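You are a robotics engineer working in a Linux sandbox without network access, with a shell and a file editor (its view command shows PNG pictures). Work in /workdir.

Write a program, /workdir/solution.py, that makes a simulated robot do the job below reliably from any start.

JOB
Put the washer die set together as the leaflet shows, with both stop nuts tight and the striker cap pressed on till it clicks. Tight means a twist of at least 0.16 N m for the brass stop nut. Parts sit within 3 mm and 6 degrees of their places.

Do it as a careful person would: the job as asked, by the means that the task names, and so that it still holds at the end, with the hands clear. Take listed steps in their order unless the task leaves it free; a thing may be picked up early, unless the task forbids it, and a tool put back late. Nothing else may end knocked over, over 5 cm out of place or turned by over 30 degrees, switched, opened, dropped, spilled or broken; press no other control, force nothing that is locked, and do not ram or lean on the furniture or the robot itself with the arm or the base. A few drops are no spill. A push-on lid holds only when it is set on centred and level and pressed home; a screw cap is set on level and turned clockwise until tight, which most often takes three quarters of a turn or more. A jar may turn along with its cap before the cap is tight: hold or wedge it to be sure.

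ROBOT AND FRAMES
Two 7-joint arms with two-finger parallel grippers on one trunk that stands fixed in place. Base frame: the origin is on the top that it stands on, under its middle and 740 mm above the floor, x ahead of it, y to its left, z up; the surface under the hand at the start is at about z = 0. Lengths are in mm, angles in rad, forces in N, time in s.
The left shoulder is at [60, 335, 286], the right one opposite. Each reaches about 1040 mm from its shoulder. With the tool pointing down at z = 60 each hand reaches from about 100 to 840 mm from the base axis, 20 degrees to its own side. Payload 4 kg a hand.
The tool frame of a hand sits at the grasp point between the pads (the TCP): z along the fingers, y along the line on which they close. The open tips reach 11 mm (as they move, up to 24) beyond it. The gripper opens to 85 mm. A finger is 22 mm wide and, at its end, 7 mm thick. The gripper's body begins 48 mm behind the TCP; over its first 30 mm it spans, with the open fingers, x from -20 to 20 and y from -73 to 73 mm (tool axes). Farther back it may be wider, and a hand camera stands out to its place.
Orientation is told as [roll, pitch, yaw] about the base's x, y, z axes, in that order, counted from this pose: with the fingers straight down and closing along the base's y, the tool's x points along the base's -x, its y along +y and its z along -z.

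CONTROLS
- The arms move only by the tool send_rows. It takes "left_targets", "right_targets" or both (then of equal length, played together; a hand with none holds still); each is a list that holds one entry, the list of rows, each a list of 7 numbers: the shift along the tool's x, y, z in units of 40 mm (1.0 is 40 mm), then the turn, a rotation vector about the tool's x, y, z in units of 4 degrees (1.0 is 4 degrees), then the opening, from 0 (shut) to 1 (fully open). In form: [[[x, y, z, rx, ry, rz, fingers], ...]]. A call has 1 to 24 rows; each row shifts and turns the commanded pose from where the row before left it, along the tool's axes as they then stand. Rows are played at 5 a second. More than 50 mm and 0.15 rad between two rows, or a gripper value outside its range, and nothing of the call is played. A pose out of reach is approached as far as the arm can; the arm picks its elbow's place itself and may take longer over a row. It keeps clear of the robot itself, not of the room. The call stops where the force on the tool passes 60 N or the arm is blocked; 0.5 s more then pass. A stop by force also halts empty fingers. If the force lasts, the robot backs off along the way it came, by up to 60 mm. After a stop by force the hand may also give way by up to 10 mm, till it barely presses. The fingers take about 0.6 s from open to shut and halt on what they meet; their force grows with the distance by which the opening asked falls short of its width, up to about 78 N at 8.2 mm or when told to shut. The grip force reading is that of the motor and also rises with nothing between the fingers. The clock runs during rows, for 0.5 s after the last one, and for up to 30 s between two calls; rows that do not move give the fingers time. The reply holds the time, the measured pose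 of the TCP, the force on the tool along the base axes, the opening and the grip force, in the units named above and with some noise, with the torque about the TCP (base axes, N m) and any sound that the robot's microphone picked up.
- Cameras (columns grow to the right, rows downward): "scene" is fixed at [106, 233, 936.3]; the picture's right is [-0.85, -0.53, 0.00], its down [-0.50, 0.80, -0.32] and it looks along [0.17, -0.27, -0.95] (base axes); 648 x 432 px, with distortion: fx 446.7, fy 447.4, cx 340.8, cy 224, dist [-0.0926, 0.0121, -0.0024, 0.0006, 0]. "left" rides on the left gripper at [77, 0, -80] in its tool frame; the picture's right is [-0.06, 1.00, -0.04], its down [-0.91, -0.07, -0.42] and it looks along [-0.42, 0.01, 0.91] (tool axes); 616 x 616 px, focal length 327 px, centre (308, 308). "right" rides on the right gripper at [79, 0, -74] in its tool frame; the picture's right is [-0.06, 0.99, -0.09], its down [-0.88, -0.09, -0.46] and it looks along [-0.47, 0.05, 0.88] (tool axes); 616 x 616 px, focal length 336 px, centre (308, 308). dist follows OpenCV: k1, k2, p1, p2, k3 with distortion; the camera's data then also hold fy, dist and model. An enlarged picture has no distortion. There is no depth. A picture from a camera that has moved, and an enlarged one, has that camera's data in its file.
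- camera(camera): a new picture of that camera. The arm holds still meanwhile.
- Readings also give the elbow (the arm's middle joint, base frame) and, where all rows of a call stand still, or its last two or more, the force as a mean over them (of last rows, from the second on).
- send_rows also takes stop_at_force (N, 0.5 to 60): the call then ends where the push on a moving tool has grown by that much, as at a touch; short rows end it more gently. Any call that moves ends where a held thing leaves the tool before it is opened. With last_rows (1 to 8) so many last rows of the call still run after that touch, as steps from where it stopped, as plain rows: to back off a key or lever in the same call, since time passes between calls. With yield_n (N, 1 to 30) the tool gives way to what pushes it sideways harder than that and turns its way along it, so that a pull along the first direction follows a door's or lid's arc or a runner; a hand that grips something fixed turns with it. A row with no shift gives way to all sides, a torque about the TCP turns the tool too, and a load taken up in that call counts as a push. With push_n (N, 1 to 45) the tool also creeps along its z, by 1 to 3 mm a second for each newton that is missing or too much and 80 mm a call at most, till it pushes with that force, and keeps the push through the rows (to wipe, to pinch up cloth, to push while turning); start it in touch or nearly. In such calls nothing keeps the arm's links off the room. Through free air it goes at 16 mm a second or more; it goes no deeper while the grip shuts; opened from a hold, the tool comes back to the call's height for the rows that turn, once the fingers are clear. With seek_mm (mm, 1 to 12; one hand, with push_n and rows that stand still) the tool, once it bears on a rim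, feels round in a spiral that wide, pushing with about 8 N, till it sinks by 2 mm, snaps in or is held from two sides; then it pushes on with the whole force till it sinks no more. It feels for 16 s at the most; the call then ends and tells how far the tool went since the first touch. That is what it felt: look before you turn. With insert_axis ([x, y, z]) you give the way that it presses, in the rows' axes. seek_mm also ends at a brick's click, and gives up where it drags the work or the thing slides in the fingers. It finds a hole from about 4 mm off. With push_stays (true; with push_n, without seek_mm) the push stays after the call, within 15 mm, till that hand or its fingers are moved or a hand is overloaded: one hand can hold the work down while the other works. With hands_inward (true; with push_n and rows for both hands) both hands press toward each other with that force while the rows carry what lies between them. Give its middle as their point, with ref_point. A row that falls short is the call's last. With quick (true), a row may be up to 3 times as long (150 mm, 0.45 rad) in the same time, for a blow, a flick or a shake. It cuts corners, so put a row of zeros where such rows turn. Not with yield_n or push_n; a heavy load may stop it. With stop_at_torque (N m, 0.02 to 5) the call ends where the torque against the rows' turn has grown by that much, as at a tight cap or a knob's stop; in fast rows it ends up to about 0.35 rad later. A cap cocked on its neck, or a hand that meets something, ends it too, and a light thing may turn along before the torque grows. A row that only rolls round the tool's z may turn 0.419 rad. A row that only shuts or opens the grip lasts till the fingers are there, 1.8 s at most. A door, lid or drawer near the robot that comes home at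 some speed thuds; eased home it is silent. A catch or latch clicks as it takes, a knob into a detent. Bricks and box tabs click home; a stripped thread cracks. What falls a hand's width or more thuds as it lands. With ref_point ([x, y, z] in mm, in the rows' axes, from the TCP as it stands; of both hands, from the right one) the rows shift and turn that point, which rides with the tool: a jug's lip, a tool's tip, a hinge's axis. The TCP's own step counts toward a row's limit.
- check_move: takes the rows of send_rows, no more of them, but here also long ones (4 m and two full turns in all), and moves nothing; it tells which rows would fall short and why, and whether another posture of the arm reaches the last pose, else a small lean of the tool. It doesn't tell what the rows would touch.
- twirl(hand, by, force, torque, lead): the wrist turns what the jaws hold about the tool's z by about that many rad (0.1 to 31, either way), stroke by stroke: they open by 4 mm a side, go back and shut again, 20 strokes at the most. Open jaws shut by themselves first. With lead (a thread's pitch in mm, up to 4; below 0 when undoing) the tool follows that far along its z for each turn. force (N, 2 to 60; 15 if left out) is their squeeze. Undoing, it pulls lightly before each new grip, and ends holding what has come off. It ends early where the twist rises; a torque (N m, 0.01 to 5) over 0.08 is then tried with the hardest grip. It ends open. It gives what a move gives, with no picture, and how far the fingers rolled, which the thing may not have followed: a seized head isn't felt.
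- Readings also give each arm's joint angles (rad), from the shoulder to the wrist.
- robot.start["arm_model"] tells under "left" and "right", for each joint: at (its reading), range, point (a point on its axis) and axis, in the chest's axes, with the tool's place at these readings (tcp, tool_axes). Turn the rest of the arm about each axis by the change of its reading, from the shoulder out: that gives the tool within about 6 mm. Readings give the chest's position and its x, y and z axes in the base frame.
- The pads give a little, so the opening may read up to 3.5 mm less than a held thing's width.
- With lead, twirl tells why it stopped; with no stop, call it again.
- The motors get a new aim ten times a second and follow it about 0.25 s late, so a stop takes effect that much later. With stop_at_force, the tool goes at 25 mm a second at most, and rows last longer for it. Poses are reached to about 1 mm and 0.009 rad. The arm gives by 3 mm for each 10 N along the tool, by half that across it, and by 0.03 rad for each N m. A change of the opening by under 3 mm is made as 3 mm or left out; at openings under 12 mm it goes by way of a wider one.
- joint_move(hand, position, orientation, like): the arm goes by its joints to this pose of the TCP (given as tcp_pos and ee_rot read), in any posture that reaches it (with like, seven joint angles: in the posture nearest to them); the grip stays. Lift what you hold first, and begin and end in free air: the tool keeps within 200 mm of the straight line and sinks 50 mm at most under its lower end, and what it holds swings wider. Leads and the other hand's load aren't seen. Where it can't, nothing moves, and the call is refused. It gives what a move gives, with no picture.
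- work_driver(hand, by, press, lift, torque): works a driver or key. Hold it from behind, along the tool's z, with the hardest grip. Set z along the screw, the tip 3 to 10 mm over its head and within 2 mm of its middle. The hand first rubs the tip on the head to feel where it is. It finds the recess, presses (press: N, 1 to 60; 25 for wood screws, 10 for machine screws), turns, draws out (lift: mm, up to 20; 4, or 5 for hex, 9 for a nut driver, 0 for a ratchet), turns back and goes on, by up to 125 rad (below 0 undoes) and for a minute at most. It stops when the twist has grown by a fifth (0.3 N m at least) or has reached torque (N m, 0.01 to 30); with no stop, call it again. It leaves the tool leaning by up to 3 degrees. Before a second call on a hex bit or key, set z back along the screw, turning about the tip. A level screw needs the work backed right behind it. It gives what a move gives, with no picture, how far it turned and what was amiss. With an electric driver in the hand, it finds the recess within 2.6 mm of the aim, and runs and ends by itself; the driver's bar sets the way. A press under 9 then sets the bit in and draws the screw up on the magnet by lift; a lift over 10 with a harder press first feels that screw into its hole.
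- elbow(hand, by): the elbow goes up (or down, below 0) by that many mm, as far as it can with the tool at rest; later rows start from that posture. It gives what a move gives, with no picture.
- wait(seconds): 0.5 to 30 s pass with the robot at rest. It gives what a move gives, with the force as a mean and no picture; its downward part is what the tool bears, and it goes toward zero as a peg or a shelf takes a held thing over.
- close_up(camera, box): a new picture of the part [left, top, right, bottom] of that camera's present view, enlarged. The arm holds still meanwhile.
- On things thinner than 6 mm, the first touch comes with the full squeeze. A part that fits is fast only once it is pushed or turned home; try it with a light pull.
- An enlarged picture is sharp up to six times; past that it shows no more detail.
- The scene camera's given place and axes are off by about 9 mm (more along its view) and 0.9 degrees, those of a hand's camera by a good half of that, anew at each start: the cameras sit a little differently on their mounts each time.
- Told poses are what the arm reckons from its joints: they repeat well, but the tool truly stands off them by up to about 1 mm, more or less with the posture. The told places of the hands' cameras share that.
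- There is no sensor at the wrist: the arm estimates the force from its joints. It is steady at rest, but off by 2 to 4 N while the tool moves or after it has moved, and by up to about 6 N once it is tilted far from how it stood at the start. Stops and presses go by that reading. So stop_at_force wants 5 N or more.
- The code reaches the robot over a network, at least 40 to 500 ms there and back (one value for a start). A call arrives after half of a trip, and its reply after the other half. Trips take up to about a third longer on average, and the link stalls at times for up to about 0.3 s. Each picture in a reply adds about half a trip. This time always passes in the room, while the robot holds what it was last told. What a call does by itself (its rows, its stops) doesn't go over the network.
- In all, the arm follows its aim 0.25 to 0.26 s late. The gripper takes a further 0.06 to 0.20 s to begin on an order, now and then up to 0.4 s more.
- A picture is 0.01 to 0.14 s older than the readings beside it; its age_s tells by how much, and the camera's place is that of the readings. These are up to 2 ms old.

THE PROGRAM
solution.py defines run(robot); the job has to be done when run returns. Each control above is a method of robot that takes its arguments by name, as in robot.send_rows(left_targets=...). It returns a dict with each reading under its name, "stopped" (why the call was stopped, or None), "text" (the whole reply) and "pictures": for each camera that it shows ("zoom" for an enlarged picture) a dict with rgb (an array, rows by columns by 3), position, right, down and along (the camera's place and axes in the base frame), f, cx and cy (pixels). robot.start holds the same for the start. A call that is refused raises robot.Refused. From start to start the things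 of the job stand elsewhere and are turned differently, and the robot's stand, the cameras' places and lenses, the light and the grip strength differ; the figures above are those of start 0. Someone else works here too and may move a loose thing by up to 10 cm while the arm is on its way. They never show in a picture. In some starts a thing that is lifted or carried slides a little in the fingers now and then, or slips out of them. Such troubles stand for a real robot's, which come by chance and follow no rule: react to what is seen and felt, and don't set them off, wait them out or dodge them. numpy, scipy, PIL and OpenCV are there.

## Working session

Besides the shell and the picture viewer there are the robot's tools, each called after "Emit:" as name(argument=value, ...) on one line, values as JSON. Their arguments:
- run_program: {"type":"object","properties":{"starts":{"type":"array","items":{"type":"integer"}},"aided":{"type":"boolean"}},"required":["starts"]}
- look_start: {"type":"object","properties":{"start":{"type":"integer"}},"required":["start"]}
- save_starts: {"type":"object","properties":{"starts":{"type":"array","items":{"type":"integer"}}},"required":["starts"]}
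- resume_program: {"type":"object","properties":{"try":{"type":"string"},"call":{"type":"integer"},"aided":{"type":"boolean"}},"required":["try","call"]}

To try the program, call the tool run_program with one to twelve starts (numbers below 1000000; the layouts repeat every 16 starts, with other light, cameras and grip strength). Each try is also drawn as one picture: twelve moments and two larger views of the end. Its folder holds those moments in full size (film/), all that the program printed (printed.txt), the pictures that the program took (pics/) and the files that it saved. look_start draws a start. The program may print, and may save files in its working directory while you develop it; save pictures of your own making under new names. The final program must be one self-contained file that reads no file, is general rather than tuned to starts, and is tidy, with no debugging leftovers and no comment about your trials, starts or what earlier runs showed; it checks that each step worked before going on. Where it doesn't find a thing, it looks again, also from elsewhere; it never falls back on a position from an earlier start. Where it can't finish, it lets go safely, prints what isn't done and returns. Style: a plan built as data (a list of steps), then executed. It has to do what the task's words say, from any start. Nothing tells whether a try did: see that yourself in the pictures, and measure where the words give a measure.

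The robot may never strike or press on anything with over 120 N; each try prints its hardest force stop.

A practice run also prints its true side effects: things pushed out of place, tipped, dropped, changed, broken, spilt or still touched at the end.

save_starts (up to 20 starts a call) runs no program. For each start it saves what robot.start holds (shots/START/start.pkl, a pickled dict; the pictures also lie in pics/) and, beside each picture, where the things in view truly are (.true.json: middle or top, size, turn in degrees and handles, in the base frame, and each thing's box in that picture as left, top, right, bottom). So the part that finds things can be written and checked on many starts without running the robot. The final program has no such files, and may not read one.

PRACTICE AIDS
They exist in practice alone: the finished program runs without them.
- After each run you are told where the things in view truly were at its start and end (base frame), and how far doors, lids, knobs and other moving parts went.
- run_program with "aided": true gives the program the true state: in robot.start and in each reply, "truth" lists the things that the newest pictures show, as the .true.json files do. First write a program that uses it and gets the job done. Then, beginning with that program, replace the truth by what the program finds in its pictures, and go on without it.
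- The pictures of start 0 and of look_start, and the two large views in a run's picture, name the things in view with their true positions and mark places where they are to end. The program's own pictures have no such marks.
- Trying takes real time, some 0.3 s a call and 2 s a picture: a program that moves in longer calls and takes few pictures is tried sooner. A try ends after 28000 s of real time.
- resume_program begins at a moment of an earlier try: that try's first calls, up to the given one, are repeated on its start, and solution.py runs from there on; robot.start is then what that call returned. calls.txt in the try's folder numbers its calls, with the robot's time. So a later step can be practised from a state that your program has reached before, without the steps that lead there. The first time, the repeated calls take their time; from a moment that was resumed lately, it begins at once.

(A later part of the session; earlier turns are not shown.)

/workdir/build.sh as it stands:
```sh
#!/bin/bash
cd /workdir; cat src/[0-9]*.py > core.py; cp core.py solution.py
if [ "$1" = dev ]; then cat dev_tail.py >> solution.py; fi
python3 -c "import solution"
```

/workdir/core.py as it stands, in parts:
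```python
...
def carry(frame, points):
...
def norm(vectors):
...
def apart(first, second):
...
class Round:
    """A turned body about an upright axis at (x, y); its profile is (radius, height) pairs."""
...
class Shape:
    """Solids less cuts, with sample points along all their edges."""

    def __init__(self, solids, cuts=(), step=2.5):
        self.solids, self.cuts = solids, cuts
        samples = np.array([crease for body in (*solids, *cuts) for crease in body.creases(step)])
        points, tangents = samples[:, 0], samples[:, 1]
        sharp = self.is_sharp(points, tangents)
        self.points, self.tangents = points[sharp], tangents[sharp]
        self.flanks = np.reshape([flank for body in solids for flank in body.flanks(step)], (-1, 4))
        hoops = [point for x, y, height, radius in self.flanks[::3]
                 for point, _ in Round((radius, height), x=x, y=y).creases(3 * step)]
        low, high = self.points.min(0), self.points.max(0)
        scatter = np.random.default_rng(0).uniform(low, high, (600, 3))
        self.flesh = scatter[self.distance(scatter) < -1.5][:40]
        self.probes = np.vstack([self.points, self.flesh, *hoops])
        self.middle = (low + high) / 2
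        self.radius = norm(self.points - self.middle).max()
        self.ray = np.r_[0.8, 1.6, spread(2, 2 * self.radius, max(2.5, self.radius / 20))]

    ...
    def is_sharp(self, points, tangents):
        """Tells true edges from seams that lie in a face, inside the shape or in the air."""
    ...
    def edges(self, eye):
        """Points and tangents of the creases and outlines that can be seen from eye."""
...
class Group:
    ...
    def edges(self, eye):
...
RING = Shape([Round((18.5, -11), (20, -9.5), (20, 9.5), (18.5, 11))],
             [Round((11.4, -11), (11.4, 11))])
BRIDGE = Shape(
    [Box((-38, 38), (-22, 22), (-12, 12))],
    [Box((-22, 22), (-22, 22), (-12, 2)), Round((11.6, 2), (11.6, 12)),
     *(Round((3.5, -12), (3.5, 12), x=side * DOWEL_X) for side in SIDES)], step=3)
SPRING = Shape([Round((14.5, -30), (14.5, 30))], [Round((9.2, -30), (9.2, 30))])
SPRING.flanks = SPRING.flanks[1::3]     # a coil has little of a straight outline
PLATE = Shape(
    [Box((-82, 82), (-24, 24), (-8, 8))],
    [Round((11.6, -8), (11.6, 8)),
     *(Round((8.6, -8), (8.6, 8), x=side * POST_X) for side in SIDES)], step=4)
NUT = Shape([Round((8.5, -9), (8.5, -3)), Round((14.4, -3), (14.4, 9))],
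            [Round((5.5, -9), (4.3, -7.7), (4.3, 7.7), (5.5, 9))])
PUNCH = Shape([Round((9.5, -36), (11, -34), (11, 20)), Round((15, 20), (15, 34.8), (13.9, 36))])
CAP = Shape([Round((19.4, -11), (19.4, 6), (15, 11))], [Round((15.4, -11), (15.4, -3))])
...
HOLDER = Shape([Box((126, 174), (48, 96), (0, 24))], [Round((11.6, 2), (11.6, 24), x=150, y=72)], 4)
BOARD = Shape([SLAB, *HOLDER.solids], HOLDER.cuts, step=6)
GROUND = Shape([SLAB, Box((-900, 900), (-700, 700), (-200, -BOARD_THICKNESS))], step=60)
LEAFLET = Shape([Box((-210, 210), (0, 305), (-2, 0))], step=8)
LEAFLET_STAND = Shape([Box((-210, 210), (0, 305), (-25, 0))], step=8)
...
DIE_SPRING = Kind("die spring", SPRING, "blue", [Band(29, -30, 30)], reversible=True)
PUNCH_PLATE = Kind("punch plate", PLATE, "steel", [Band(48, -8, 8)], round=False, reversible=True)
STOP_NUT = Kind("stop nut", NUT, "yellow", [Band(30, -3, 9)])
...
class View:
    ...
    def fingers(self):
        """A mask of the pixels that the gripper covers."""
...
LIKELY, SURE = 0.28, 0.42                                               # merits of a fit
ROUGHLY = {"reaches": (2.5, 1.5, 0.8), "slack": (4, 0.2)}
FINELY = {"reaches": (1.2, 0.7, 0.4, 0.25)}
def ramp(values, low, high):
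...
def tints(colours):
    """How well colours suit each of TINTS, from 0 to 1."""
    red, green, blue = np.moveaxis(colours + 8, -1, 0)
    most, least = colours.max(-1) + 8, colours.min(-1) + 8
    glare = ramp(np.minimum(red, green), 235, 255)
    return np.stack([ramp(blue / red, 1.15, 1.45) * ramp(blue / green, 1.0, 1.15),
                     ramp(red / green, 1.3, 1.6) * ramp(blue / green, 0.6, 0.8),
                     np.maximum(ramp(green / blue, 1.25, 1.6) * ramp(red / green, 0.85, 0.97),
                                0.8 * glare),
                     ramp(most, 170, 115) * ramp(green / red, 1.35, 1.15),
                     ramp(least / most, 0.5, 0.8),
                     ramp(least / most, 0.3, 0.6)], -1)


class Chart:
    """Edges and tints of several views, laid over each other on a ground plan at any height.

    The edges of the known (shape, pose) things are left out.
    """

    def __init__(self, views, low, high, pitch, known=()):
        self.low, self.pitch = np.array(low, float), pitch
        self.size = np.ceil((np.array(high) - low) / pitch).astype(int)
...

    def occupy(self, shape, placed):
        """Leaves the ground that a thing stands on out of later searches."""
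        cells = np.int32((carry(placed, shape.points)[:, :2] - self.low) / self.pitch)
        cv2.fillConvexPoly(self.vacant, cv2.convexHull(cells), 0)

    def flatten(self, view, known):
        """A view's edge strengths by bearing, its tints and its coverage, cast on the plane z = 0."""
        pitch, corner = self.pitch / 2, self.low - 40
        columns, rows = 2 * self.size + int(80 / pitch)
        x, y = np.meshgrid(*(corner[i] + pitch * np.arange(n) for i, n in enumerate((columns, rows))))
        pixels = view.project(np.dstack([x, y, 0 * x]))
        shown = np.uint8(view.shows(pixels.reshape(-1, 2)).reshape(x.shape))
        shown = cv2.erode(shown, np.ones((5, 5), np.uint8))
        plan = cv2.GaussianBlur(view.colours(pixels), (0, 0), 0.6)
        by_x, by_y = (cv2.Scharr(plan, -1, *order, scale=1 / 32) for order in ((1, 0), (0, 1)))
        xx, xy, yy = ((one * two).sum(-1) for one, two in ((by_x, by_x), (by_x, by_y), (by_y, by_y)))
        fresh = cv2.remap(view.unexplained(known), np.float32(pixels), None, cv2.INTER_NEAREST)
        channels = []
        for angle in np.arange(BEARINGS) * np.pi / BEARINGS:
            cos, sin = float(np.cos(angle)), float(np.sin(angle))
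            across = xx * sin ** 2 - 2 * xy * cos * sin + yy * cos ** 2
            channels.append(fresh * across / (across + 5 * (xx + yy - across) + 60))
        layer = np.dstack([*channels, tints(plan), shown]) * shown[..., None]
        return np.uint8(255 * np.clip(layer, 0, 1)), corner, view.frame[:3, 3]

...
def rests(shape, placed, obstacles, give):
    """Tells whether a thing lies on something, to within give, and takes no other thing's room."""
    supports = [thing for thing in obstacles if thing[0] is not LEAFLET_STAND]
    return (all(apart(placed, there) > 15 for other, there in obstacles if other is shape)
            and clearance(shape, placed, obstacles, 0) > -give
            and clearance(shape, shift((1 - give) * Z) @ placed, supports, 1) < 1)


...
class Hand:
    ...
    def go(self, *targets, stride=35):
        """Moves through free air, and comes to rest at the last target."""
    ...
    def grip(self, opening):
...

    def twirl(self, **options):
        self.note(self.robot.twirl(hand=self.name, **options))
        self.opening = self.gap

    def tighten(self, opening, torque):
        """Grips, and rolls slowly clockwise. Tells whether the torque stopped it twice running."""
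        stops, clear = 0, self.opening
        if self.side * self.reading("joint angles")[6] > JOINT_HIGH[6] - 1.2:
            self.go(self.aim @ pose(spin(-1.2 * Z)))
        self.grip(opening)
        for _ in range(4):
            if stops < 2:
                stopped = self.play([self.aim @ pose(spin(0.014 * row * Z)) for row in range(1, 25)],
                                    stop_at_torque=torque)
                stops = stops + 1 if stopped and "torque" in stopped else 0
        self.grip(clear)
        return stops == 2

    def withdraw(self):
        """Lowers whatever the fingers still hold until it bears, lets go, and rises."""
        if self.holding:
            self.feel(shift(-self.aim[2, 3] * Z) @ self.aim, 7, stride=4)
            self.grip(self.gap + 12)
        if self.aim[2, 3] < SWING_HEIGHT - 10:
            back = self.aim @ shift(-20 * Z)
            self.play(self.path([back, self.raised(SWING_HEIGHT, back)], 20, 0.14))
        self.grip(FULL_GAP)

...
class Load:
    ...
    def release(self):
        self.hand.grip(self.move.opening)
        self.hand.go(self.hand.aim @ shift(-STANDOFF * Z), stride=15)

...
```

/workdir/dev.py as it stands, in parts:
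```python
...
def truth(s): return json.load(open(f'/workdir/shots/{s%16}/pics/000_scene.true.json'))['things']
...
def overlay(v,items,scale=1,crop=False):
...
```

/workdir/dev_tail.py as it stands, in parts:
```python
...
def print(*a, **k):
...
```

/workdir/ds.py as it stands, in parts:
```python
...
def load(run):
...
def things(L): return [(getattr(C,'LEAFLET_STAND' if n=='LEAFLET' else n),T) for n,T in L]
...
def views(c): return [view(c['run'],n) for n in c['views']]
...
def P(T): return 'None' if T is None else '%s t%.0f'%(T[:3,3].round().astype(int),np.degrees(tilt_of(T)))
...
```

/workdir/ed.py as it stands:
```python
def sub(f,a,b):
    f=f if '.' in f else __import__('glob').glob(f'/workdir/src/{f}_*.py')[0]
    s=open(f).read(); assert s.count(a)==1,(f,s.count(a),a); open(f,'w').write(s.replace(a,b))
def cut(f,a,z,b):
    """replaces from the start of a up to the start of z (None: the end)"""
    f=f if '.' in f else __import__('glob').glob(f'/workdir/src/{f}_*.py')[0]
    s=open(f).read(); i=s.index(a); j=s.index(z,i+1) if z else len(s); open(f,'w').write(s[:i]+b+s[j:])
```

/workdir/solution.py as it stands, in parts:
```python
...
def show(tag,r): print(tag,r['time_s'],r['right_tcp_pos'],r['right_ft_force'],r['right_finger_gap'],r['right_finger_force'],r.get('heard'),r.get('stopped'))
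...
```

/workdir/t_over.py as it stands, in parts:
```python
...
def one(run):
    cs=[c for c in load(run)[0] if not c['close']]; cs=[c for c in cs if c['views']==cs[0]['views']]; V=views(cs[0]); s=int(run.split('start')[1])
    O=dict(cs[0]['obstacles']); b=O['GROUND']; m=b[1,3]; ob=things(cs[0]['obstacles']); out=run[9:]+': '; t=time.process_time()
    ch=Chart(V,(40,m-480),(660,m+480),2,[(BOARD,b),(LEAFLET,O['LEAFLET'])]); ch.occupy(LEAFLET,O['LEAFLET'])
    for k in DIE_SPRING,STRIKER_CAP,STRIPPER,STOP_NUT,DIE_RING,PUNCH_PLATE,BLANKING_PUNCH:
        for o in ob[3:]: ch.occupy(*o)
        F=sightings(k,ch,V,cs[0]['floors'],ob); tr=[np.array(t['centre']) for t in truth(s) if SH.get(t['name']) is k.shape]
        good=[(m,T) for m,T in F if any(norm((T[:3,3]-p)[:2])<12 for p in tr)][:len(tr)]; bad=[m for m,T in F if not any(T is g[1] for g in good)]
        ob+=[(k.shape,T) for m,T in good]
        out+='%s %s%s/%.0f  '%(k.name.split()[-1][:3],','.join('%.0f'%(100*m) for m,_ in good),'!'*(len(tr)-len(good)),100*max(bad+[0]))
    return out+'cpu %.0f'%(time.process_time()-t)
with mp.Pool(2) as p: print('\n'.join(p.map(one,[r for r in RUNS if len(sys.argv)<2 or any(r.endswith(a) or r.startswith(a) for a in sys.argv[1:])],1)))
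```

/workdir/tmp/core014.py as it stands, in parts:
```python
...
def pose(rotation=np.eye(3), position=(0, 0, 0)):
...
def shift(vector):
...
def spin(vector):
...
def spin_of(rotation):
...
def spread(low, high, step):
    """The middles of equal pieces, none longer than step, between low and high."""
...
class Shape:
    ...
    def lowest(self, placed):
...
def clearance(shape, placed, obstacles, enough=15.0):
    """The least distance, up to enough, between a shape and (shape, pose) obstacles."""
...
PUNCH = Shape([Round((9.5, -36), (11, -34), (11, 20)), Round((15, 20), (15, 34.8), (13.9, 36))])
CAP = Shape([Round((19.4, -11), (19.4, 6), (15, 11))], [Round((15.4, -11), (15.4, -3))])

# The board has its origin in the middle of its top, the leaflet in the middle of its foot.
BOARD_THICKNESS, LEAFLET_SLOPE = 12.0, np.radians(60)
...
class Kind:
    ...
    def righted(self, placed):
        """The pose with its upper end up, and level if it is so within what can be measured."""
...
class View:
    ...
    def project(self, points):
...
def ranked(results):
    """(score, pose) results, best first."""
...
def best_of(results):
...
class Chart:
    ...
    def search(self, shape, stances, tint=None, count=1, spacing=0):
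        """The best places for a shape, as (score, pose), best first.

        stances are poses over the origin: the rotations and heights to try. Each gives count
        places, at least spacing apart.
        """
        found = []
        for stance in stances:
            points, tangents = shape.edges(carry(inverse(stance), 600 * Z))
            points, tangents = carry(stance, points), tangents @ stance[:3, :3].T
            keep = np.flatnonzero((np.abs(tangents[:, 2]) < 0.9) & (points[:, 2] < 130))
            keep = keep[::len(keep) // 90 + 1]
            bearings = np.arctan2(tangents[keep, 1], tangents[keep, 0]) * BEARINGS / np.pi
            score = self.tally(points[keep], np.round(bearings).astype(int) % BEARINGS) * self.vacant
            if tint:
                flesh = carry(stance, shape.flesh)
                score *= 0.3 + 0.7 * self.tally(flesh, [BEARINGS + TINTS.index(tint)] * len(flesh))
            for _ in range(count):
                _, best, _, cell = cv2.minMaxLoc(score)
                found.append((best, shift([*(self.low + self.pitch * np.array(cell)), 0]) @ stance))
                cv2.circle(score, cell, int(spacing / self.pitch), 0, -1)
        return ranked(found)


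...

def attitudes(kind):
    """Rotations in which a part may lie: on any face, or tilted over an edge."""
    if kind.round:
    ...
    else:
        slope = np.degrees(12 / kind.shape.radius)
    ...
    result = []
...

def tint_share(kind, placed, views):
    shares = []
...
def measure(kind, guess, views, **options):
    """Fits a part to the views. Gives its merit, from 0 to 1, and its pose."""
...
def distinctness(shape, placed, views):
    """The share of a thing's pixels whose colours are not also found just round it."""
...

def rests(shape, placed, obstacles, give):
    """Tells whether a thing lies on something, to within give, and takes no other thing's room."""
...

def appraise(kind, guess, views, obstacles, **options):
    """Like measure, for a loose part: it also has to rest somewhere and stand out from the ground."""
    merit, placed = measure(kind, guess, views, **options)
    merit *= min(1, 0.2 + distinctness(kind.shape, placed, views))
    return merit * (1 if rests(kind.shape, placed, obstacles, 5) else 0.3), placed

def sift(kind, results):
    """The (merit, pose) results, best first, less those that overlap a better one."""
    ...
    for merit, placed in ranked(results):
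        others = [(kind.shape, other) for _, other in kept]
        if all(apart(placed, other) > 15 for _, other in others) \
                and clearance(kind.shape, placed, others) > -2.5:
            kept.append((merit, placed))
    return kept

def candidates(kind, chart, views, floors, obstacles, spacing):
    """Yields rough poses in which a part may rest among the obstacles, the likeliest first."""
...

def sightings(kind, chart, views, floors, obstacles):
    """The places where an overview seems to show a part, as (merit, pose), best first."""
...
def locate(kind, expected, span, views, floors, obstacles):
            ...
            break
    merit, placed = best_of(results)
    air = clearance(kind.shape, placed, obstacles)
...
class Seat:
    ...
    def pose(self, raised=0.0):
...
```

View /workdir/tmp/a.jpg

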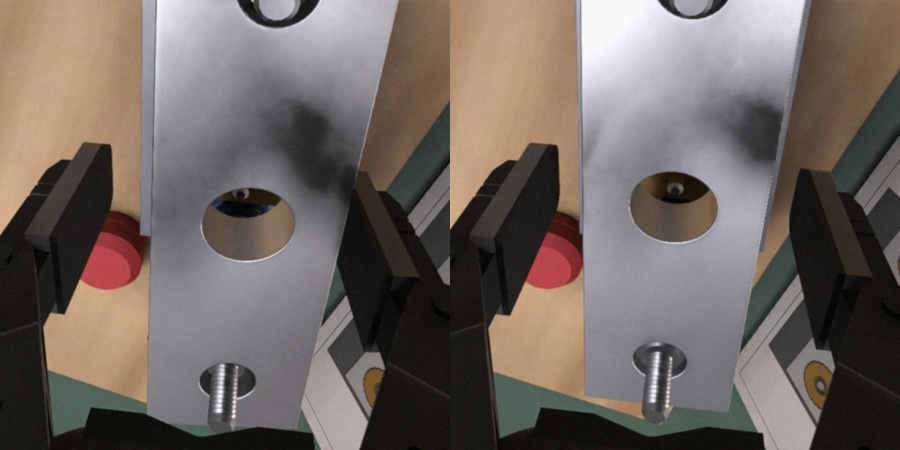

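```bash
cd /workdir && python3 - <<'EOF'
from ed import *
sub('1','''    """Solids less cuts, with sample points along all their edges."""

    def __init__(self, solids, cuts=(), step=2.5):''','''    """Solids less cuts, with sample points along their edges, and their seams if those show."""

    def __init__(self, solids, cuts=(), step=2.5, seams=False):''')
sub('1','sharp = self.is_sharp(points, tangents)','sharp = self.is_sharp(points, tangents) | seams')
sub('1','''SPRING = Shape([Round((14.5, -30), (14.5, 30))], [Round((9.2, -30), (9.2, 30))])''',
'''END_DISCS = (-29.8, -26.8, 26.8, 29.8)
SPRING = Shape([Round(*((14.3, z) for z in END_DISCS))], [Round(*((9.3, z) for z in END_DISCS))],
               seams=True)''')
sub('4','''    def twirl(self, **options):''','''    def let_go(self, opening):
        """Opens the fingers. Where a pad clings and pulls the hand aside, it grips and opens anew."""
        held, shut = self.tool, self.opening
        self.grip(opening)
        for _ in range(3):
            if norm((self.tool - held)[:2, 3]) > 2.2:
                self.grip(shut)
                self.grip(opening)

    def twirl(self, **options):''')
sub('4','''        self.grip(clear)
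''','''        self.let_go(clear)
''')
sub('4','self.grip(self.gap + 12)','self.let_go(self.gap + 12)')
sub('7','''        self.hand.grip(self.move.opening)
        self.hand.go(self.hand.aim @''','''        self.hand.let_go(self.move.opening)
        self.hand.go(self.hand.aim @''')
cut('3','    def occupy(','    def flatten(','''    def occupy(self, shape, placed):
        """Leaves a thing, what it hides and the ground that it stands on out of later searches."""
        points = carry(placed, shape.points)
        self.vacant[covered(self.vacant, (points[:, :2] - self.low) / self.pitch, 0)] = 0
        for layer, corner, eye in self.layers:
            cast = eye[:2] + (points[:, :2] - eye[:2]) * eye[2] / (eye[2] - points[:, 2:])
            layer[covered(layer, (cast - corner) * 2 / self.pitch, 2)] = 0
        self.levels = {}

''')
sub('3','''class Chart:''','''def covered(image, pixels, margin):
    """Tells which of an image's pixels lie within a margin of the hull of the given ones."""
    mask = np.zeros(image.shape[:2], np.uint8)
    cv2.fillConvexPoly(mask, cv2.convexHull(np.int32(np.round(pixels))), 1)
    return cv2.dilate(mask, np.ones((2 * margin + 1,) * 2, np.uint8)) > 0


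class Chart:''')
cut('3','    return np.stack([ramp(blue / red, 1.15','def covered','''    bluish = ramp(blue / red, 1.15, 1.45) * ramp(blue / green, 1.0, 1.15)
    reddish = ramp(red / green, 1.3, 1.6) * ramp(blue / green, 0.6, 0.8)
    yellowish = ramp(green / blue, 1.25, 1.6) * ramp(red / green, 0.85, 0.97)
    return np.stack([bluish, reddish, np.maximum(yellowish, 0.8 * glare),
                     ramp(most, 170, 115) * ramp(green / red, 1.35, 1.15),
                     ramp(least / most, 0.5, 0.8),
                     ramp(least / most, 0.3, 0.6) * ramp(blue / red, 1.8, 1.45) * (1 - reddish)], -1)


''')
sub('3','''    return (all(apart(placed, there) > 15 for other, there in obstacles if other is shape)
''','''    return (all(apart(placed, there) > 9 for other, there in obstacles if not other.middle.any())
''')
EOF
./build.sh; python3 -c "
from core import *
for n in 'SHOE RING BRIDGE SPRING PLATE NUT PUNCH CAP HOLDER'.split(): print(n, globals()[n].middle, globals()[n].radius)"; cat tmp/r1.txt tmp/r2.txt
```

```text
SHOE [ 0.    0.   58.15] 111.62062318762582
RING [-0.01896671  0.          0.        ] 22.15869105557949
BRIDGE [0. 0. 0.] 45.14698218042929
SPRING [0. 0. 0.] 33.05344157572703
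PLATE [0. 0. 0.] 85.65045242145543
NUT [-2.59380825e-02  8.88178420e-16  0.00000000e+00] 17.003087908478605
PUNCH [0. 0. 0.] 38.59028375122422
CAP [-0.01992969  0.          0.        ] 22.31887274050404
HOLDER [150.  72.  12.] 35.38361202590826
014_start10 401 401 36 10
014_start12 364 364 26 13
014_start9 660 660 129 5
014_start14 301 301 18 10
014_start16 466 466 44 9
014_start19 277 277 17 9
014_start22 285 285 18 9
010_start4 345 345 0 9
010_start6 660 660 0 13
010_start9 724 724 0 5
010_start11 510 510 0 7
010_start1 299 299 0 11
```

```bash
cd /workdir && python3 - <<'EOF'
from ed import *
sub('3','''    return (all(apart(placed, there) > 9 for other, there in obstacles if not other.middle.any())
''','''    return (all(apart(placed, there) > (15 if other is shape else 9)
                for other, there in obstacles if other in PART_SHAPES)
''')
sub('1','''[Round((15.4, -11), (15.4, -3))])
''','''[Round((15.4, -11), (15.4, -3))])
PART_SHAPES = RING, BRIDGE, SPRING, PLATE, NUT, PUNCH, CAP
''')
sub('t_over.py',"O=dict(cs[0]['obstacles']);","O=dict(cs[0]['obstacles']); O.setdefault('LEAFLET',O.get('LEAFLET_STAND'));")
EOF
./build.sh; timeout 570 python3 t_over.py 010 start10 start12 start14
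```

```text
0: spr 66,65/17  cap 52/11  bri 67/0  nut 68,65/4  rin 61/10  pla 67/12  pun 47/5  cpu 32
1: spr 69,66/11  cap 67/14  bri 67/0  nut 62,47/9  rin 60/7  pla 69/5  pun 48/7  cpu 32
11: spr 75,47/26  cap 76/14  bri 72/0  nut 66,64/6  rin 59/6  pla 71/8  pun 31/12  cpu 32
13: spr 62,36/33  cap 70/13  bri 68/14  nut 54,52/31  rin 60/22  pla 71/12  pun 51/9  cpu 31
2: spr 71,62/26  cap 80/14  bri 75/1  nut 74,70/20  rin 64/18  pla 70/11  pun 35/11  cpu 31
3: spr 59,57/28  cap 65/15  bri 68/3  nut 59,57/6  rin 57/3  pla 62/5  pun 38/8  cpu 31
4: spr 51,30/30  cap 64/13  bri 61/6  nut 52,48/7  rin 52/6  pla 50/6  pun !/29  cpu 30
5: spr 68,62/13  cap 76/14  bri 67/3  nut 67,67/7  rin 64/7  pla 70/7  pun 27/11  cpu 31
6: spr 69,39/21  cap 78/10  bri 67/7  nut 59,48/11  rin 48/14  pla 55/9  pun 45/8  cpu 32
7: spr 60,57/27  cap 65/14  bri 66/8  nut 43,41/6  rin 55/8  pla 57/9  pun 41/9  cpu 32
8: spr 77,70/14  cap 81/14  bri 68/7  nut 73,70/6  rin 63/9  pla 72/6  pun 40/18  cpu 33
9: spr 64,46/27  cap 82/14  bri 69/0  nut 64,59/4  rin 67/9  pla 67/6  pun 56/17  cpu 34
10: spr 66,65/18  cap 78/13  bri 60/9  nut 67,64/5  rin 57/9  pla 64/7  pun 28/12  cpu 32
12: spr 59,54/23  cap 66/13  bri 66/10  nut 58,57/5  rin 58/4  pla 59/11  pun 37/8  cpu 33
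14: spr 60,55/16  cap 71/14  bri 54/3  nut 60,52/7  rin 53/8  pla 59/7  pun 44/5  cpu 30
```

```bash
cd /workdir && python3 - <<'EOF'
from ed import *
sub('t_over.py',"""    return out+'cpu""","""        for m_,T in F:
            if m_>.22 and not any(T is g[1] for g in good): out+='\\n   false %s %s near %s\\n'%(k.name,P(T),min((round(norm(np.array(t['centre'])-T[:3,3])),t['name'],t['centre']) for t in truth(s)))
    return out+'cpu""")
EOF
timeout 570 python3 t_over.py 0_start4 start13 0_start3 0_start2; cat tmp/r1.txt tmp/r2.txt | wc -l
```

```text
13: spr 62,36/33  
   false die spring [ 85 244  23] t66 near (28, 'blue die spring', [109.0, 248.0, 9.0])

   false die spring [120 237  28] t42 near (25, 'blue die spring', [109.0, 248.0, 9.0])
cap 70/13  bri 68/14  nut 54,52/31  
   false stop nut [ 644 -235   13] t124 near (263, 'washer die set leaflet', [538.0, -23.0, 127.0])

   false stop nut [ 639 -373    7] t54 near (326, 'narrow flattened carton', [892.0, -531.0, 138.0])

   false stop nut [ 631 -467   11] t124 near (297, 'narrow flattened carton', [892.0, -531.0, 138.0])
rin 60/22  
   false die ring [ 634 -372   16] t51 near (327, 'narrow flattened carton', [892.0, -531.0, 138.0])
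pla 71/12  pun 51/9  cpu 30
2: spr 71,62/26  
   false die spring [307 299  19] t68 near (26, 'blue die spring', [306.0, 284.0, 40.0])
cap 80/14  bri 75/1  nut 74,70/20  rin 64/18  pla 70/11  pun 35/11  cpu 30
3: spr 59,57/28  
   false die spring [218 385  30] t40 near (20, 'blue die spring', [221.0, 365.0, 29.0])

   false die spring [223 353  38] t20 near (15, 'blue die spring', [221.0, 365.0, 29.0])
cap 65/15  bri 68/3  nut 59,57/6  rin 57/3  pla 62/5  pun 38/8  cpu 31
4: spr 51,30/30  
   false die spring [119 237  15] t82 near (25, 'blue die spring', [143.0, 242.0, 12.0])

   false die spring [160 246  13] t102 near (17, 'blue die spring', [143.0, 242.0, 12.0])
cap 64/13  bri 61/6  nut 52,48/7  rin 52/6  pla 50/6  pun !/29  
   false blanking punch [435 171  49] t23 near (13, 'blanking punch', [429.0, 159.0, 46.0])
cpu 30
19
```

```bash
cd /workdir && python3 - <<'EOF'
from ds import *
cs=[c for c in load('010_start4')[0] if not c['close']]
V=views(cs[0]); t=[t for t in truth(4) if 'blanking' in t['name']][0]; print(t, cs[0]['floors'])
ims=[]
for v in V:
    p=v.project(np.array(t['centre']))
    M=np.c_[3*np.eye(2),150-3*p]; ims.append(cv2.warpAffine(overlay(v,[]),M,(300,300),flags=cv2.INTER_CUBIC))
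cv2.imwrite('tmp/a.jpg',np.hstack([ims[0],ims[1],ims[3]]))
k=BLANKING_PUNCH; T=shift(t['centre']); ob=things(cs[6]['obstacles']); print(measure(k,T,V,**ROUGHLY),distinctness(k.shape,T,V),rests(k.shape,T,ob,6))
EOF
```

```text
{'name': 'blanking punch', 'centre': [429.0, 159.0, 46.0], 'size': [30.0, 30.0, 72.0], 'yaw': 48.0, 'tilt': 0, 'foot_top_z': [10.0, 82.0], 'box': [407, 138, 426, 164]} [-2.63  9.37]
(np.float64(0.3973707549541928), array([[  1.  ,   0.06,   0.01, 427.28],
       [ -0.06,   1.  ,  -0.  , 159.67],
       [ -0.01,   0.  ,   1.  ,  44.92],
       [  0.  ,   0.  ,   0.  ,   1.  ]])) 0.626589208555904 True
```

View /workdir/tmp/a.jpg

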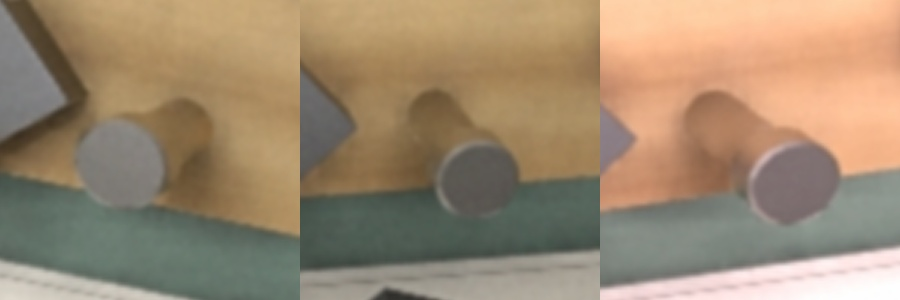

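```bash
cd /workdir && python3 - <<'EOF'
from ed import *
cut('3','def rests(','def appraise(','''def coincide(shape, placed, other):
    """Tells whether two poses of a shape take each other's room."""
    return apart(placed, other) < 15 or clearance(shape, placed, [(shape, other)], 0) < -2.1


def rests(shape, placed, obstacles, give):
    """Tells whether a thing lies on something, to within give, and takes no other thing's room."""
    supports = [thing for thing in obstacles if thing[0] is not LEAFLET_STAND]
    return (not any(coincide(shape, placed, there) if other is shape else apart(placed, there) < 9
                    for other, there in obstacles if other in PART_SHAPES)
            and clearance(shape, placed, obstacles, 0) > -give
            and clearance(shape, shift((1 - give) * Z) @ placed, supports, 1) < 1)


''')
cut('3','        others = [(kind.shape, other) for _, other in kept]','            kept.append','''        if not any(coincide(kind.shape, placed, other) for _, other in kept):
''')
EOF
./build.sh; python3 - <<'EOF'
from ds import *
cs=[c for c in load('014_start9')[0] if c['close'] and 'PLATE' in c['kind'] and c['n']>200 and norm(c['guess'][:2,3]-(364,-33))<50]
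print([(c['n'],round(c['span'])) for c in cs])
cv2.imwrite('tmp/a.jpg',np.hstack([cv2.resize(overlay(v,[]),(500,500)) for v in views(cs[0])]))
EOF
```

```text
[(228, 104), (233, 136), (238, 136), (288, 104), (293, 136), (298, 136), (363, 104), (368, 136), (373, 136), (427, 104), (432, 136), (437, 136), (491, 104), (496, 136), (501, 136), (557, 104), (562, 136), (567, 136), (617, 104), (622, 136), (627, 136)]
```

View /workdir/tmp/a.jpg

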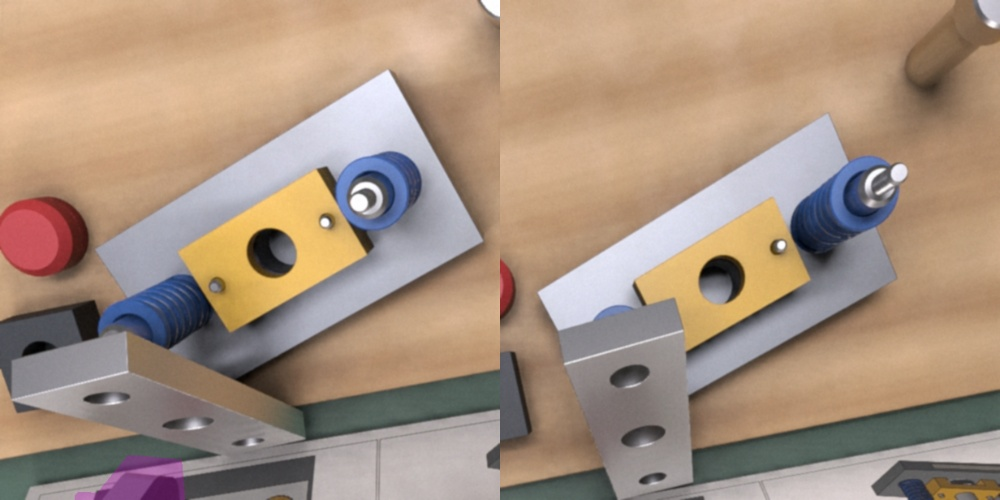

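```bash
cd /workdir && python3 - <<'EOF'
from ed import *
cut('3','def attitudes(','def tint_share(','''def attitudes(kind, leaning):
    """Rotations in which a part usually lies, or those in which it may lean on something."""
    radius, slope = kind.shape.radius, np.degrees(12 / kind.shape.radius)
    if kind.round:
        rolls = range(11, 180, 22) if leaning else (0, 20, 45, 68, 88, 112, 135, 160, 180)
        tilts = [(roll, 0) for roll in rolls]
    elif leaning:
        tilts = [(68, 0), (112, 0), (135, 0), (158, 0), (90, slope),
                 *itertools.product((-25, 0, 25, 155, 180, 205), np.arange(slope, 85, slope))]
    else:
        tilts = [(0, 0), (22, 0), (45, 0), (90, 0), (180, 0), (0, slope), (0, 2 * slope), (180, 90)]
    for roll, pitch in np.radians([tilt for tilt in tilts if tilt[0] <= 90 or not kind.reversible]):
        level = abs(np.sin(roll)) + pitch < 0.01
        lever = radius * (np.sin(roll) if kind.round else 0.3 + 0.9 * np.cos(pitch))
        for yaw in spread(0, np.pi if level else 2 * np.pi, 7 / max(lever, 1)):
            yield spin(yaw * Z) @ spin(pitch * Y) @ spin(roll * X)


''')
cut('3','def candidates(','    merit, placed = best_of(results)','''def candidates(kind, chart, views, floors, obstacles, spacing, leaning):
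    """Yields rough poses in which a part may rest among the obstacles, the likeliest first."""
    stances = [pose(rotation, (floor - kind.shape.lowest(pose(rotation))) * Z)
               for rotation in attitudes(kind, leaning) for floor in floors]
    found = chart.search(kind.shape, stances, kind.tint, 5, spacing)[:500]
    for _, guess in ranked((score * distinctness(kind.shape, guess, views), guess)
                           for score, guess in found):
        if rests(kind.shape, guess, obstacles, 6):
            yield guess


def sightings(kind, count, chart, views, floors, obstacles):
    """The places where an overview seems to show count parts, as (merit, pose), best first."""
    found = []
    for leaning in False, True:
        tried = []
        for guess in candidates(kind, chart, views, floors, obstacles, 25, leaning):
            if sum(apart(guess, other) < 20 for other in tried) < 5:
                tried.append(guess)
                found.append(appraise(kind, guess, views, obstacles, **ROUGHLY))
            if len(tried) == 36:
                break
        found = sift(kind, found)
        if sum(merit > LIKELY for merit, _ in found) >= count:
            break
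    return found


def locate(kind, expected, span, views, floors, obstacles):
    """The best (merit, pose) of a part within span of where it is expected, from close views."""
    chart = Chart(views, expected[:2, 3] - span - 15, expected[:2, 3] + span + 15, 1.5)
    lying, leaning = (candidates(kind, chart, views, floors, obstacles, 5, leaning)
                      for leaning in (False, True))
    results = [appraise(kind, expected, views, obstacles)]
    for guesses, count in (lying, 20), (lying, 180), (leaning, 60):
        rough = ranked(appraise(kind, guess, views, obstacles, **ROUGHLY)
                       for guess in itertools.islice(guesses, count))
        results += [appraise(kind, kind.righted(placed), views, obstacles, **FINELY)
                    for _, placed in rough[:3]]
        if best_of(results)[0] > SURE:
            break
''')
sub('3','(points[:, 2] < 130)','(points[:, 2] < 190)')
sub('6','sightings(kind, chart, views,','sightings(kind, len(homes), chart, views,')
sub('t_over.py',"F=sightings(k,ch,","F=sightings(k,1+(k in (DIE_SPRING,STOP_NUT)),ch,")
EOF
./build.sh; cat > tmp/t.py <<'EOF'
from ds import *
import time
cs=[c for c in load('014_start9')[0] if 'PLATE' in c['kind'] and c['n']>200]
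for c in [c for c in cs if not c['close']][:3]:
    V=views(c); ob=things(c['obstacles']); O=dict(c['obstacles']); b=O['GROUND']; m=b[1,3]; t=time.process_time()
    ch=Chart(V,(40,m-480),(660,m+480),2,[(BOARD,b),(LEAFLET,O['LEAFLET_STAND'])]); ch.occupy(LEAFLET,O['LEAFLET_STAND'])
    for o in ob[3:]: ch.occupy(*o)
    print(c['n'],[('%.2f'%m,P(T)) for m,T in sightings(PUNCH_PLATE,1,ch,V,c['floors'],ob)[:3]],time.process_time()-t,flush=True)
for c in [c for c in cs if c['close']][:7]:
    t=time.process_time(); m,T=locate(PUNCH_PLATE,c['guess'],c['span'],views(c),c['floors'],things(c['obstacles'])); print(c['n'],P(c['guess']),'%.2f'%m,P(T),time.process_time()-t,flush=True)
EOF
OMP_NUM_THREADS=1 PYTHONPATH=. timeout 570 python3 tmp/t.py
```

```text
Traceback (most recent call last):
  File "/workdir/tmp/t.py", line 1, in <module>
    from ds import *
  File "/workdir/ds.py", line 1, in <module>
    import pickle,glob,types,cv2,numpy as np,core as C
ModuleNotFoundError: No module named 'cv2'
```

```bash
cd /workdir && OMP_NUM_THREADS=1 timeout 570 python3 - < tmp/t.py
```

```text
206 [('0.19', '[147 325  83] t66'), ('0.07', '[ 127 -293   24] t86'), ('0.05', '[ 623 -230   24] t80')] 34.569780081000005
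266 [('0.17', '[ 655 -444   24] t94'), ('0.13', '[ 430 -106   67] t64'), ('0.07', '[129 369  35] t87')] 35.078559264000006
341 [('0.13', '[ 658 -393   23] t95'), ('0.10', '[144 313  75] t75'), ('0.07', '[568 209  75] t81')] 33.83023067399999
210 [460 -95  16] t95 0.23 [ 459 -114   22] t89 23.746377940000002
214 [ 124 -295   15] t87 0.10 [ 147 -333   90] t72 28.684028979999994
219 [100 368  27] t95 0.11 [145 314  80] t67 26.805586153999997
224 [413 -16  10] t89 0.27 [463   7  27] t87 38.63812154199999
228 [364 -33  94] t0 0.29 [459   2  26] t84 41.90146141299999
233 [351  10  52] t0 0.14 [456  -6  28] t79 41.812195146999954
238 [377 -76  52] t0 0.20 [461 -25  22] t87 41.963848711000026
```

```bash
cd /workdir && cat > tmp/t2.py <<'EOF'
from ds import *
cs=[c for c in load('014_start9')[0] if 'PLATE' in c['kind'] and c['n'] in (228,238,206)]
c=cs[2]; V=views(c); ob=things(c['obstacles']); k=PUNCH_PLATE
rng=np.random.default_rng(0); R=[]
for i in range(150):
    g=pose(spin(rng.uniform(-.5,.5)*Z)@spin(rng.uniform(.9,1.3)*Y),np.array([428,-95,72])+rng.normal(0,8,3))
    R.append(measure(k,g,V,reaches=(8,5,3,1.5,.8)))
m,T=measure(k,best_of(R)[1],V); print(m,P(T),Rotation.from_matrix(T[:3,:3]).as_euler('ZYX',degrees=True)); np.save('tmp/T9.npy',T)
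for c in cs:
    V=views(c); print(c['n'],measure(k,T,V,**ROUGHLY)[0],distinctness(k.shape,T,V),rests(k.shape,T,ob,5),clearance(k.shape,T,ob),k.shape.lowest(T),c['floors'])
    ch=Chart(V,T[:2,3]-100,T[:2,3]+100,1.5 if c['close'] else 2)
    print([('%.2f'%s,P(t)) for s,t in ch.search(k.shape,[pose(T[:3,:3],T[2,3]*Z)],k.tint,2,10)])
    st=[pose(r,(f-k.shape.lowest(pose(r)))*Z) for r in attitudes(k,True) for f in c['floors'][:2]]
    F=ch.search(k.shape,st,k.tint,5,5); print(F[0][0],F[499][0],[(i,'%.2f'%s,P(t)) for i,(s,t) in enumerate(F) if apart(t,T)<8 and abs(t[:3,0]@T[:3,0])>.99][:3])
EOF
OMP_NUM_THREADS=1 timeout 570 python3 - < tmp/t2.py
```

```text
0.6338007293032145 [423 -87  65] t58 [ 5.48 57.96  3.84]
206 0.5788420549030813 0.18282490644322105 True 0.012341695865757174 -10.021002960182386 [-10.36   1.64]
[('0.30', '[423 -87  65] t58'), ('0.20', '[473 -81  65] t58')]
0.5503960251808167 0.3029794692993164 [(2444, '0.23', '[425 -85  62] t56'), (3669, '0.21', '[425 -89  62] t56'), (6030, '0.18', '[427 -85  62] t56')]
228 0.7919913437119988 0.2249173398693912 True 0.012341695865757174 -10.021002960182386 [-10.36   1.64  25.14  49.64]
[('0.38', '[422 -87  65] t58'), ('0.19', '[437 -85  65] t58')]
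0.4185495674610138 0.27043184638023376 [(248, '0.30', '[428 -88  67] t64'), (689, '0.26', '[430 -84  67] t64'), (949, '0.24', '[430 -90  67] t64')]
238 0.763903105158234 0.16874317150383816 True 0.012341695865757174 -10.021002960182386 [-10.36   1.64  25.14  49.64]
[('0.40', '[424 -87  65] t58'), ('0.19', '[433 -90  65] t58')]
0.5153974890708923 0.2994532287120819 [(430, '0.31', '[425 -88  62] t56'), (525, '0.30', '[428 -88  67] t64'), (1162, '0.26', '[424 -88  62] t56')]
```

```bash
cd /workdir && python3 - <<'EOF'
from ed import *
cut('3','    found = chart.search(kind.shape, stances, kind.tint, 5, spacing)','def sightings(','''    props = [thing for thing in obstacles if thing[0] is not GROUND]
    found = ((score * (0.2 + distinctness(kind.shape, guess, views)), guess)
             for score, guess in chart.search(kind.shape, stances, kind.tint, 5, spacing)[:2500]
             if rests(kind.shape, guess, obstacles, 6)
             and not (leaning and clearance(kind.shape, guess, props) > 6))
    for _, guess in ranked(itertools.islice(found, 300)):
        yield guess


''')
sub('3','''    merit *= min(1, 0.2 + distinctness(kind.shape, placed, views))
''','''    merit = max(merit * min(1, 0.2 + distinctness(kind.shape, placed, views)), merit - 0.3)
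''')
sub('3','(leaning, 60)','(leaning, 150)')
EOF
./build.sh; OMP_NUM_THREADS=1 timeout 570 python3 - < tmp/t.py
```

```text
206 [('0.19', '[147 325  83] t66'), ('0.07', '[ 151 -324   71] t68'), ('0.04', '[ 621 -229   16] t80')] 29.084540289
266 [('0.13', '[ 428 -107   72] t64'), ('0.07', '[129 369  35] t87'), ('0.06', '[ 143 -314   72] t74')] 28.444914639
341 [('0.12', '[ 421 -107   69] t59'), ('0.10', '[144 313  75] t75'), ('0.07', '[568 209  75] t81')] 29.543786239
210 [460 -95  16] t95 0.35 [423 -87  65] t58 31.63465169599999
214 [ 124 -295   15] t87 0.10 [ 147 -333   90] t72 36.483394342
219 [100 368  27] t95 0.11 [145 314  80] t67 41.79434838200001
224 [413 -16  10] t89 0.27 [462   3  30] t87 57.03473557799998
228 [364 -33  94] t0 0.29 [459   2  26] t84 53.548537186000004
233 [351  10  52] t0 0.16 [457 -39  25] t80 58.54858069400001
238 [377 -76  52] t0 0.20 [461 -25  22] t87 64.70438871300001
```

```bash
cd /workdir
sed -n '/^def attitudes/,$p' src/3_search.py; cat tmp/r1.txt tmp/r2.txt | wc -l; ps aux | grep python | head -5
```

```text
def attitudes(kind, leaning):
    """Rotations in which a part usually lies, or those in which it may lean on something."""
    radius, slope = kind.shape.radius, np.degrees(12 / kind.shape.radius)
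    if kind.round:
        rolls = range(11, 180, 22) if leaning else (0, 20, 45, 68, 88, 112, 135, 160, 180)
        tilts = [(roll, 0) for roll in rolls]
    elif leaning:
        tilts = [(68, 0), (112, 0), (135, 0), (158, 0), (90, slope),
                 *itertools.product((-25, 0, 25, 155, 180, 205), np.arange(slope, 85, slope))]
    else:
        tilts = [(0, 0), (22, 0), (45, 0), (90, 0), (180, 0), (0, slope), (0, 2 * slope), (180, 90)]
    for roll, pitch in np.radians([tilt for tilt in tilts if tilt[0] <= 90 or not kind.reversible]):
        level = abs(np.sin(roll)) + pitch < 0.01
        lever = radius * (np.sin(roll) if kind.round else 0.3 + 0.9 * np.cos(pitch))
        for yaw in spread(0, np.pi if level else 2 * np.pi, 7 / max(lever, 1)):
            yield spin(yaw * Z) @ spin(pitch * Y) @ spin(roll * X)


def tint_share(kind, placed, views):
    shares = []
    for view in views:
        pixels = view.project(carry(placed, kind.shape.flesh))
        shares.extend(tints(view.colours(pixels[None]))[0, view.shows(pixels), TINTS.index(kind.tint)])
    return np.mean(shares) if shares else 0.0


def measure(kind, guess, views, **options):
    """Fits a part to the views. Gives its merit, from 0 to 1, and its pose."""
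    placed, share = fit(kind.shape, guess, views, **options)
    return share * min(1, 0.3 + tint_share(kind, placed, views)), placed


def distinctness(shape, placed, views):
    """The share of a thing's pixels whose colours are not also found just round it."""
    shares = []
    for view in views:
        within, outline = (view.project(carry(placed, points)) for points in (shape.flesh, shape.points))
        within, margin = within[view.shows(within)], 8 * view.focal / apart(view.frame, placed)
        if len(within):
            axes = np.linspace(outline.min(0) - margin, outline.max(0) + margin, 28).T
            grid, sides = np.dstack(np.meshgrid(*axes)).reshape(-1, 2), ConvexHull(outline).equations
            off = (grid @ sides[:, :2].T + sides[:, 2]).max(1) / margin
            around = grid[(off > 0.25) & (off < 1)]
            within, around = (np.log(view.colours(pixels[None])[0] + 12) @ HUES_AND_SHADE
                              for pixels in (within, around))
            nearest = np.sort(cdist(within, around), axis=1)[:, len(around) // 25]
            shares.extend(ramp(nearest, 0.04, 0.12))
    return np.mean(shares) if shares else 0.0


def coincide(shape, placed, other):
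    """Tells whether two poses of a shape take each other's room."""
    return apart(placed, other) < 15 or clearance(shape, placed, [(shape, other)], 0) < -2.1


def rests(shape, placed, obstacles, give):
    """Tells whether a thing lies on something, to within give, and takes no other thing's room."""
    supports = [thing for thing in obstacles if thing[0] is not LEAFLET_STAND]
    return (not any(coincide(shape, placed, there) if other is shape else apart(placed, there) < 9
                    for other, there in obstacles if other in PART_SHAPES)
            and clearance(shape, placed, obstacles, 0) > -give
            and clearance(shape, shift((1 - give) * Z) @ placed, supports, 1) < 1)


def appraise(kind, guess, views, obstacles, **options):
    """Like measure, for a loose part: it also has to rest somewhere and stand out from the ground."""
    merit, placed = measure(kind, guess, views, **options)
    merit = max(merit * min(1, 0.2 + distinctness(kind.shape, placed, views)), merit - 0.3)
    return merit * (1 if rests(kind.shape, placed, obstacles, 5) else 0.3), placed


def sift(kind, results):
    """The (merit, pose) results, best first, less those that overlap a better one."""
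    kept = []
    for merit, placed in ranked(results):
        if not any(coincide(kind.shape, placed, other) for _, other in kept):
            kept.append((merit, placed))
    return kept


def candidates(kind, chart, views, floors, obstacles, spacing, leaning):
    """Yields rough poses in which a part may rest among the obstacles, the likeliest first."""
    stances = [pose(rotation, (floor - kind.shape.lowest(pose(rotation))) * Z)
               for rotation in attitudes(kind, leaning) for floor in floors]
    props = [thing for thing in obstacles if thing[0] is not GROUND]
    found = ((score * (0.2 + distinctness(kind.shape, guess, views)), guess)
             for score, guess in chart.search(kind.shape, stances, kind.tint, 5, spacing)[:2500]
             if rests(kind.shape, guess, obstacles, 6)
             and not (leaning and clearance(kind.shape, guess, props) > 6))
    for _, guess in ranked(itertools.islice(found, 300)):
        yield guess


def sightings(kind, count, chart, views, floors, obstacles):
    """The places where an overview seems to show count parts, as (merit, pose), best first."""
    found = []
    for leaning in False, True:
        tried = []
        for guess in candidates(kind, chart, views, floors, obstacles, 25, leaning):
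            if sum(apart(guess, other) < 20 for other in tried) < 5:
                tried.append(guess)
                found.append(appraise(kind, guess, views, obstacles, **ROUGHLY))
            if len(tried) == 36:
                break
        found = sift(kind, found)
        if sum(merit > LIKELY for merit, _ in found) >= count:
            break
    return found


def locate(kind, expected, span, views, floors, obstacles):
    """The best (merit, pose) of a part within span of where it is expected, from close views."""
    chart = Chart(views, expected[:2, 3] - span - 15, expected[:2, 3] + span + 15, 1.5)
    lying, leaning = (candidates(kind, chart, views, floors, obstacles, 5, leaning)
                      for leaning in (False, True))
    results = [appraise(kind, expected, views, obstacles)]
    for guesses, count in (lying, 20), (lying, 180), (leaning, 150):
        rough = ranked(appraise(kind, guess, views, obstacles, **ROUGHLY)
                       for guess in itertools.islice(guesses, count))
        results += [appraise(kind, kind.righted(placed), views, obstacles, **FINELY)
                    for _, placed in rough[:3]]
        if best_of(results)[0] > SURE:
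            break
    merit, placed = best_of(results)
    air = clearance(kind.shape, placed, obstacles)
    return merit, shift((np.clip(air, -1, 1) - air) * Z) @ kind.righted(placed)
20
agent     5658  0.0  0.0   4320  2656 ?        S    18:50   0:00 grep python
```

```bash
cd /workdir && cat > tmp/t2.py <<'EOF'
from ds import *
cs=[c for c in load('014_start9')[0] if 'PLATE' in c['kind'] and c['n'] in (228,238)]
k=PUNCH_PLATE; T=np.load('tmp/T9.npy')
for c in cs:
  V=views(c); ob=things(c['obstacles']); e=c['guess']; span=c['span']; O=dict(c['obstacles'])
  print('true',appraise(k,T,V,ob,**FINELY)[0])
  for known in [],[(BOARD,O['GROUND']),(LEAFLET,O['LEAFLET_STAND']),*ob[4:]]:
    ch=Chart(V,e[:2,3]-span-15,e[:2,3]+span+15,1.5,known)
    G=list(candidates(k,ch,V,c['floors'],ob,5,True)); print(c['n'],len(G),[P(g) for g in G[:3]])
    for i,g in [(i,g) for i,g in enumerate(G) if apart(g,T)<12 and abs(g[:3,0]@T[:3,0])>.98][:4]:
        print('  ',i,P(g),np.degrees(spin_of(T[:3,:3].T@g[:3,:3])).round(),'%.2f %.2f'%(appraise(k,g,V,ob,**ROUGHLY)[0],appraise(k,g,V,ob,reaches=(7,4,2.5,1.5,.8))[0]))
EOF
OMP_NUM_THREADS=1 timeout 570 python3 - < tmp/t2.py
```

```text
true 0.3303156411805254
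228 300 ['[461  -1  15] t68', '[340 -43  85] t90', '[341 -48  85] t90']
   155 [430 -88  67] t64 [-2.  6. -1.] 0.09 0.03
228 300 ['[385  14  60] t90', '[365   2 127] t60', '[364   6 127] t60']
   162 [428 -85  67] t64 [-2.  6. -1.] 0.09 0.09
true 0.33382664597225215
238 300 ['[384  -3  85] t90', '[343 -54  85] t90', '[361   5 127] t60']
   169 [424 -88  62] t56 [-2. -2. -1.] 0.46 0.46
238 248 ['[364   6 127] t60', '[366   2 127] t60', '[369   5 122] t53']
```

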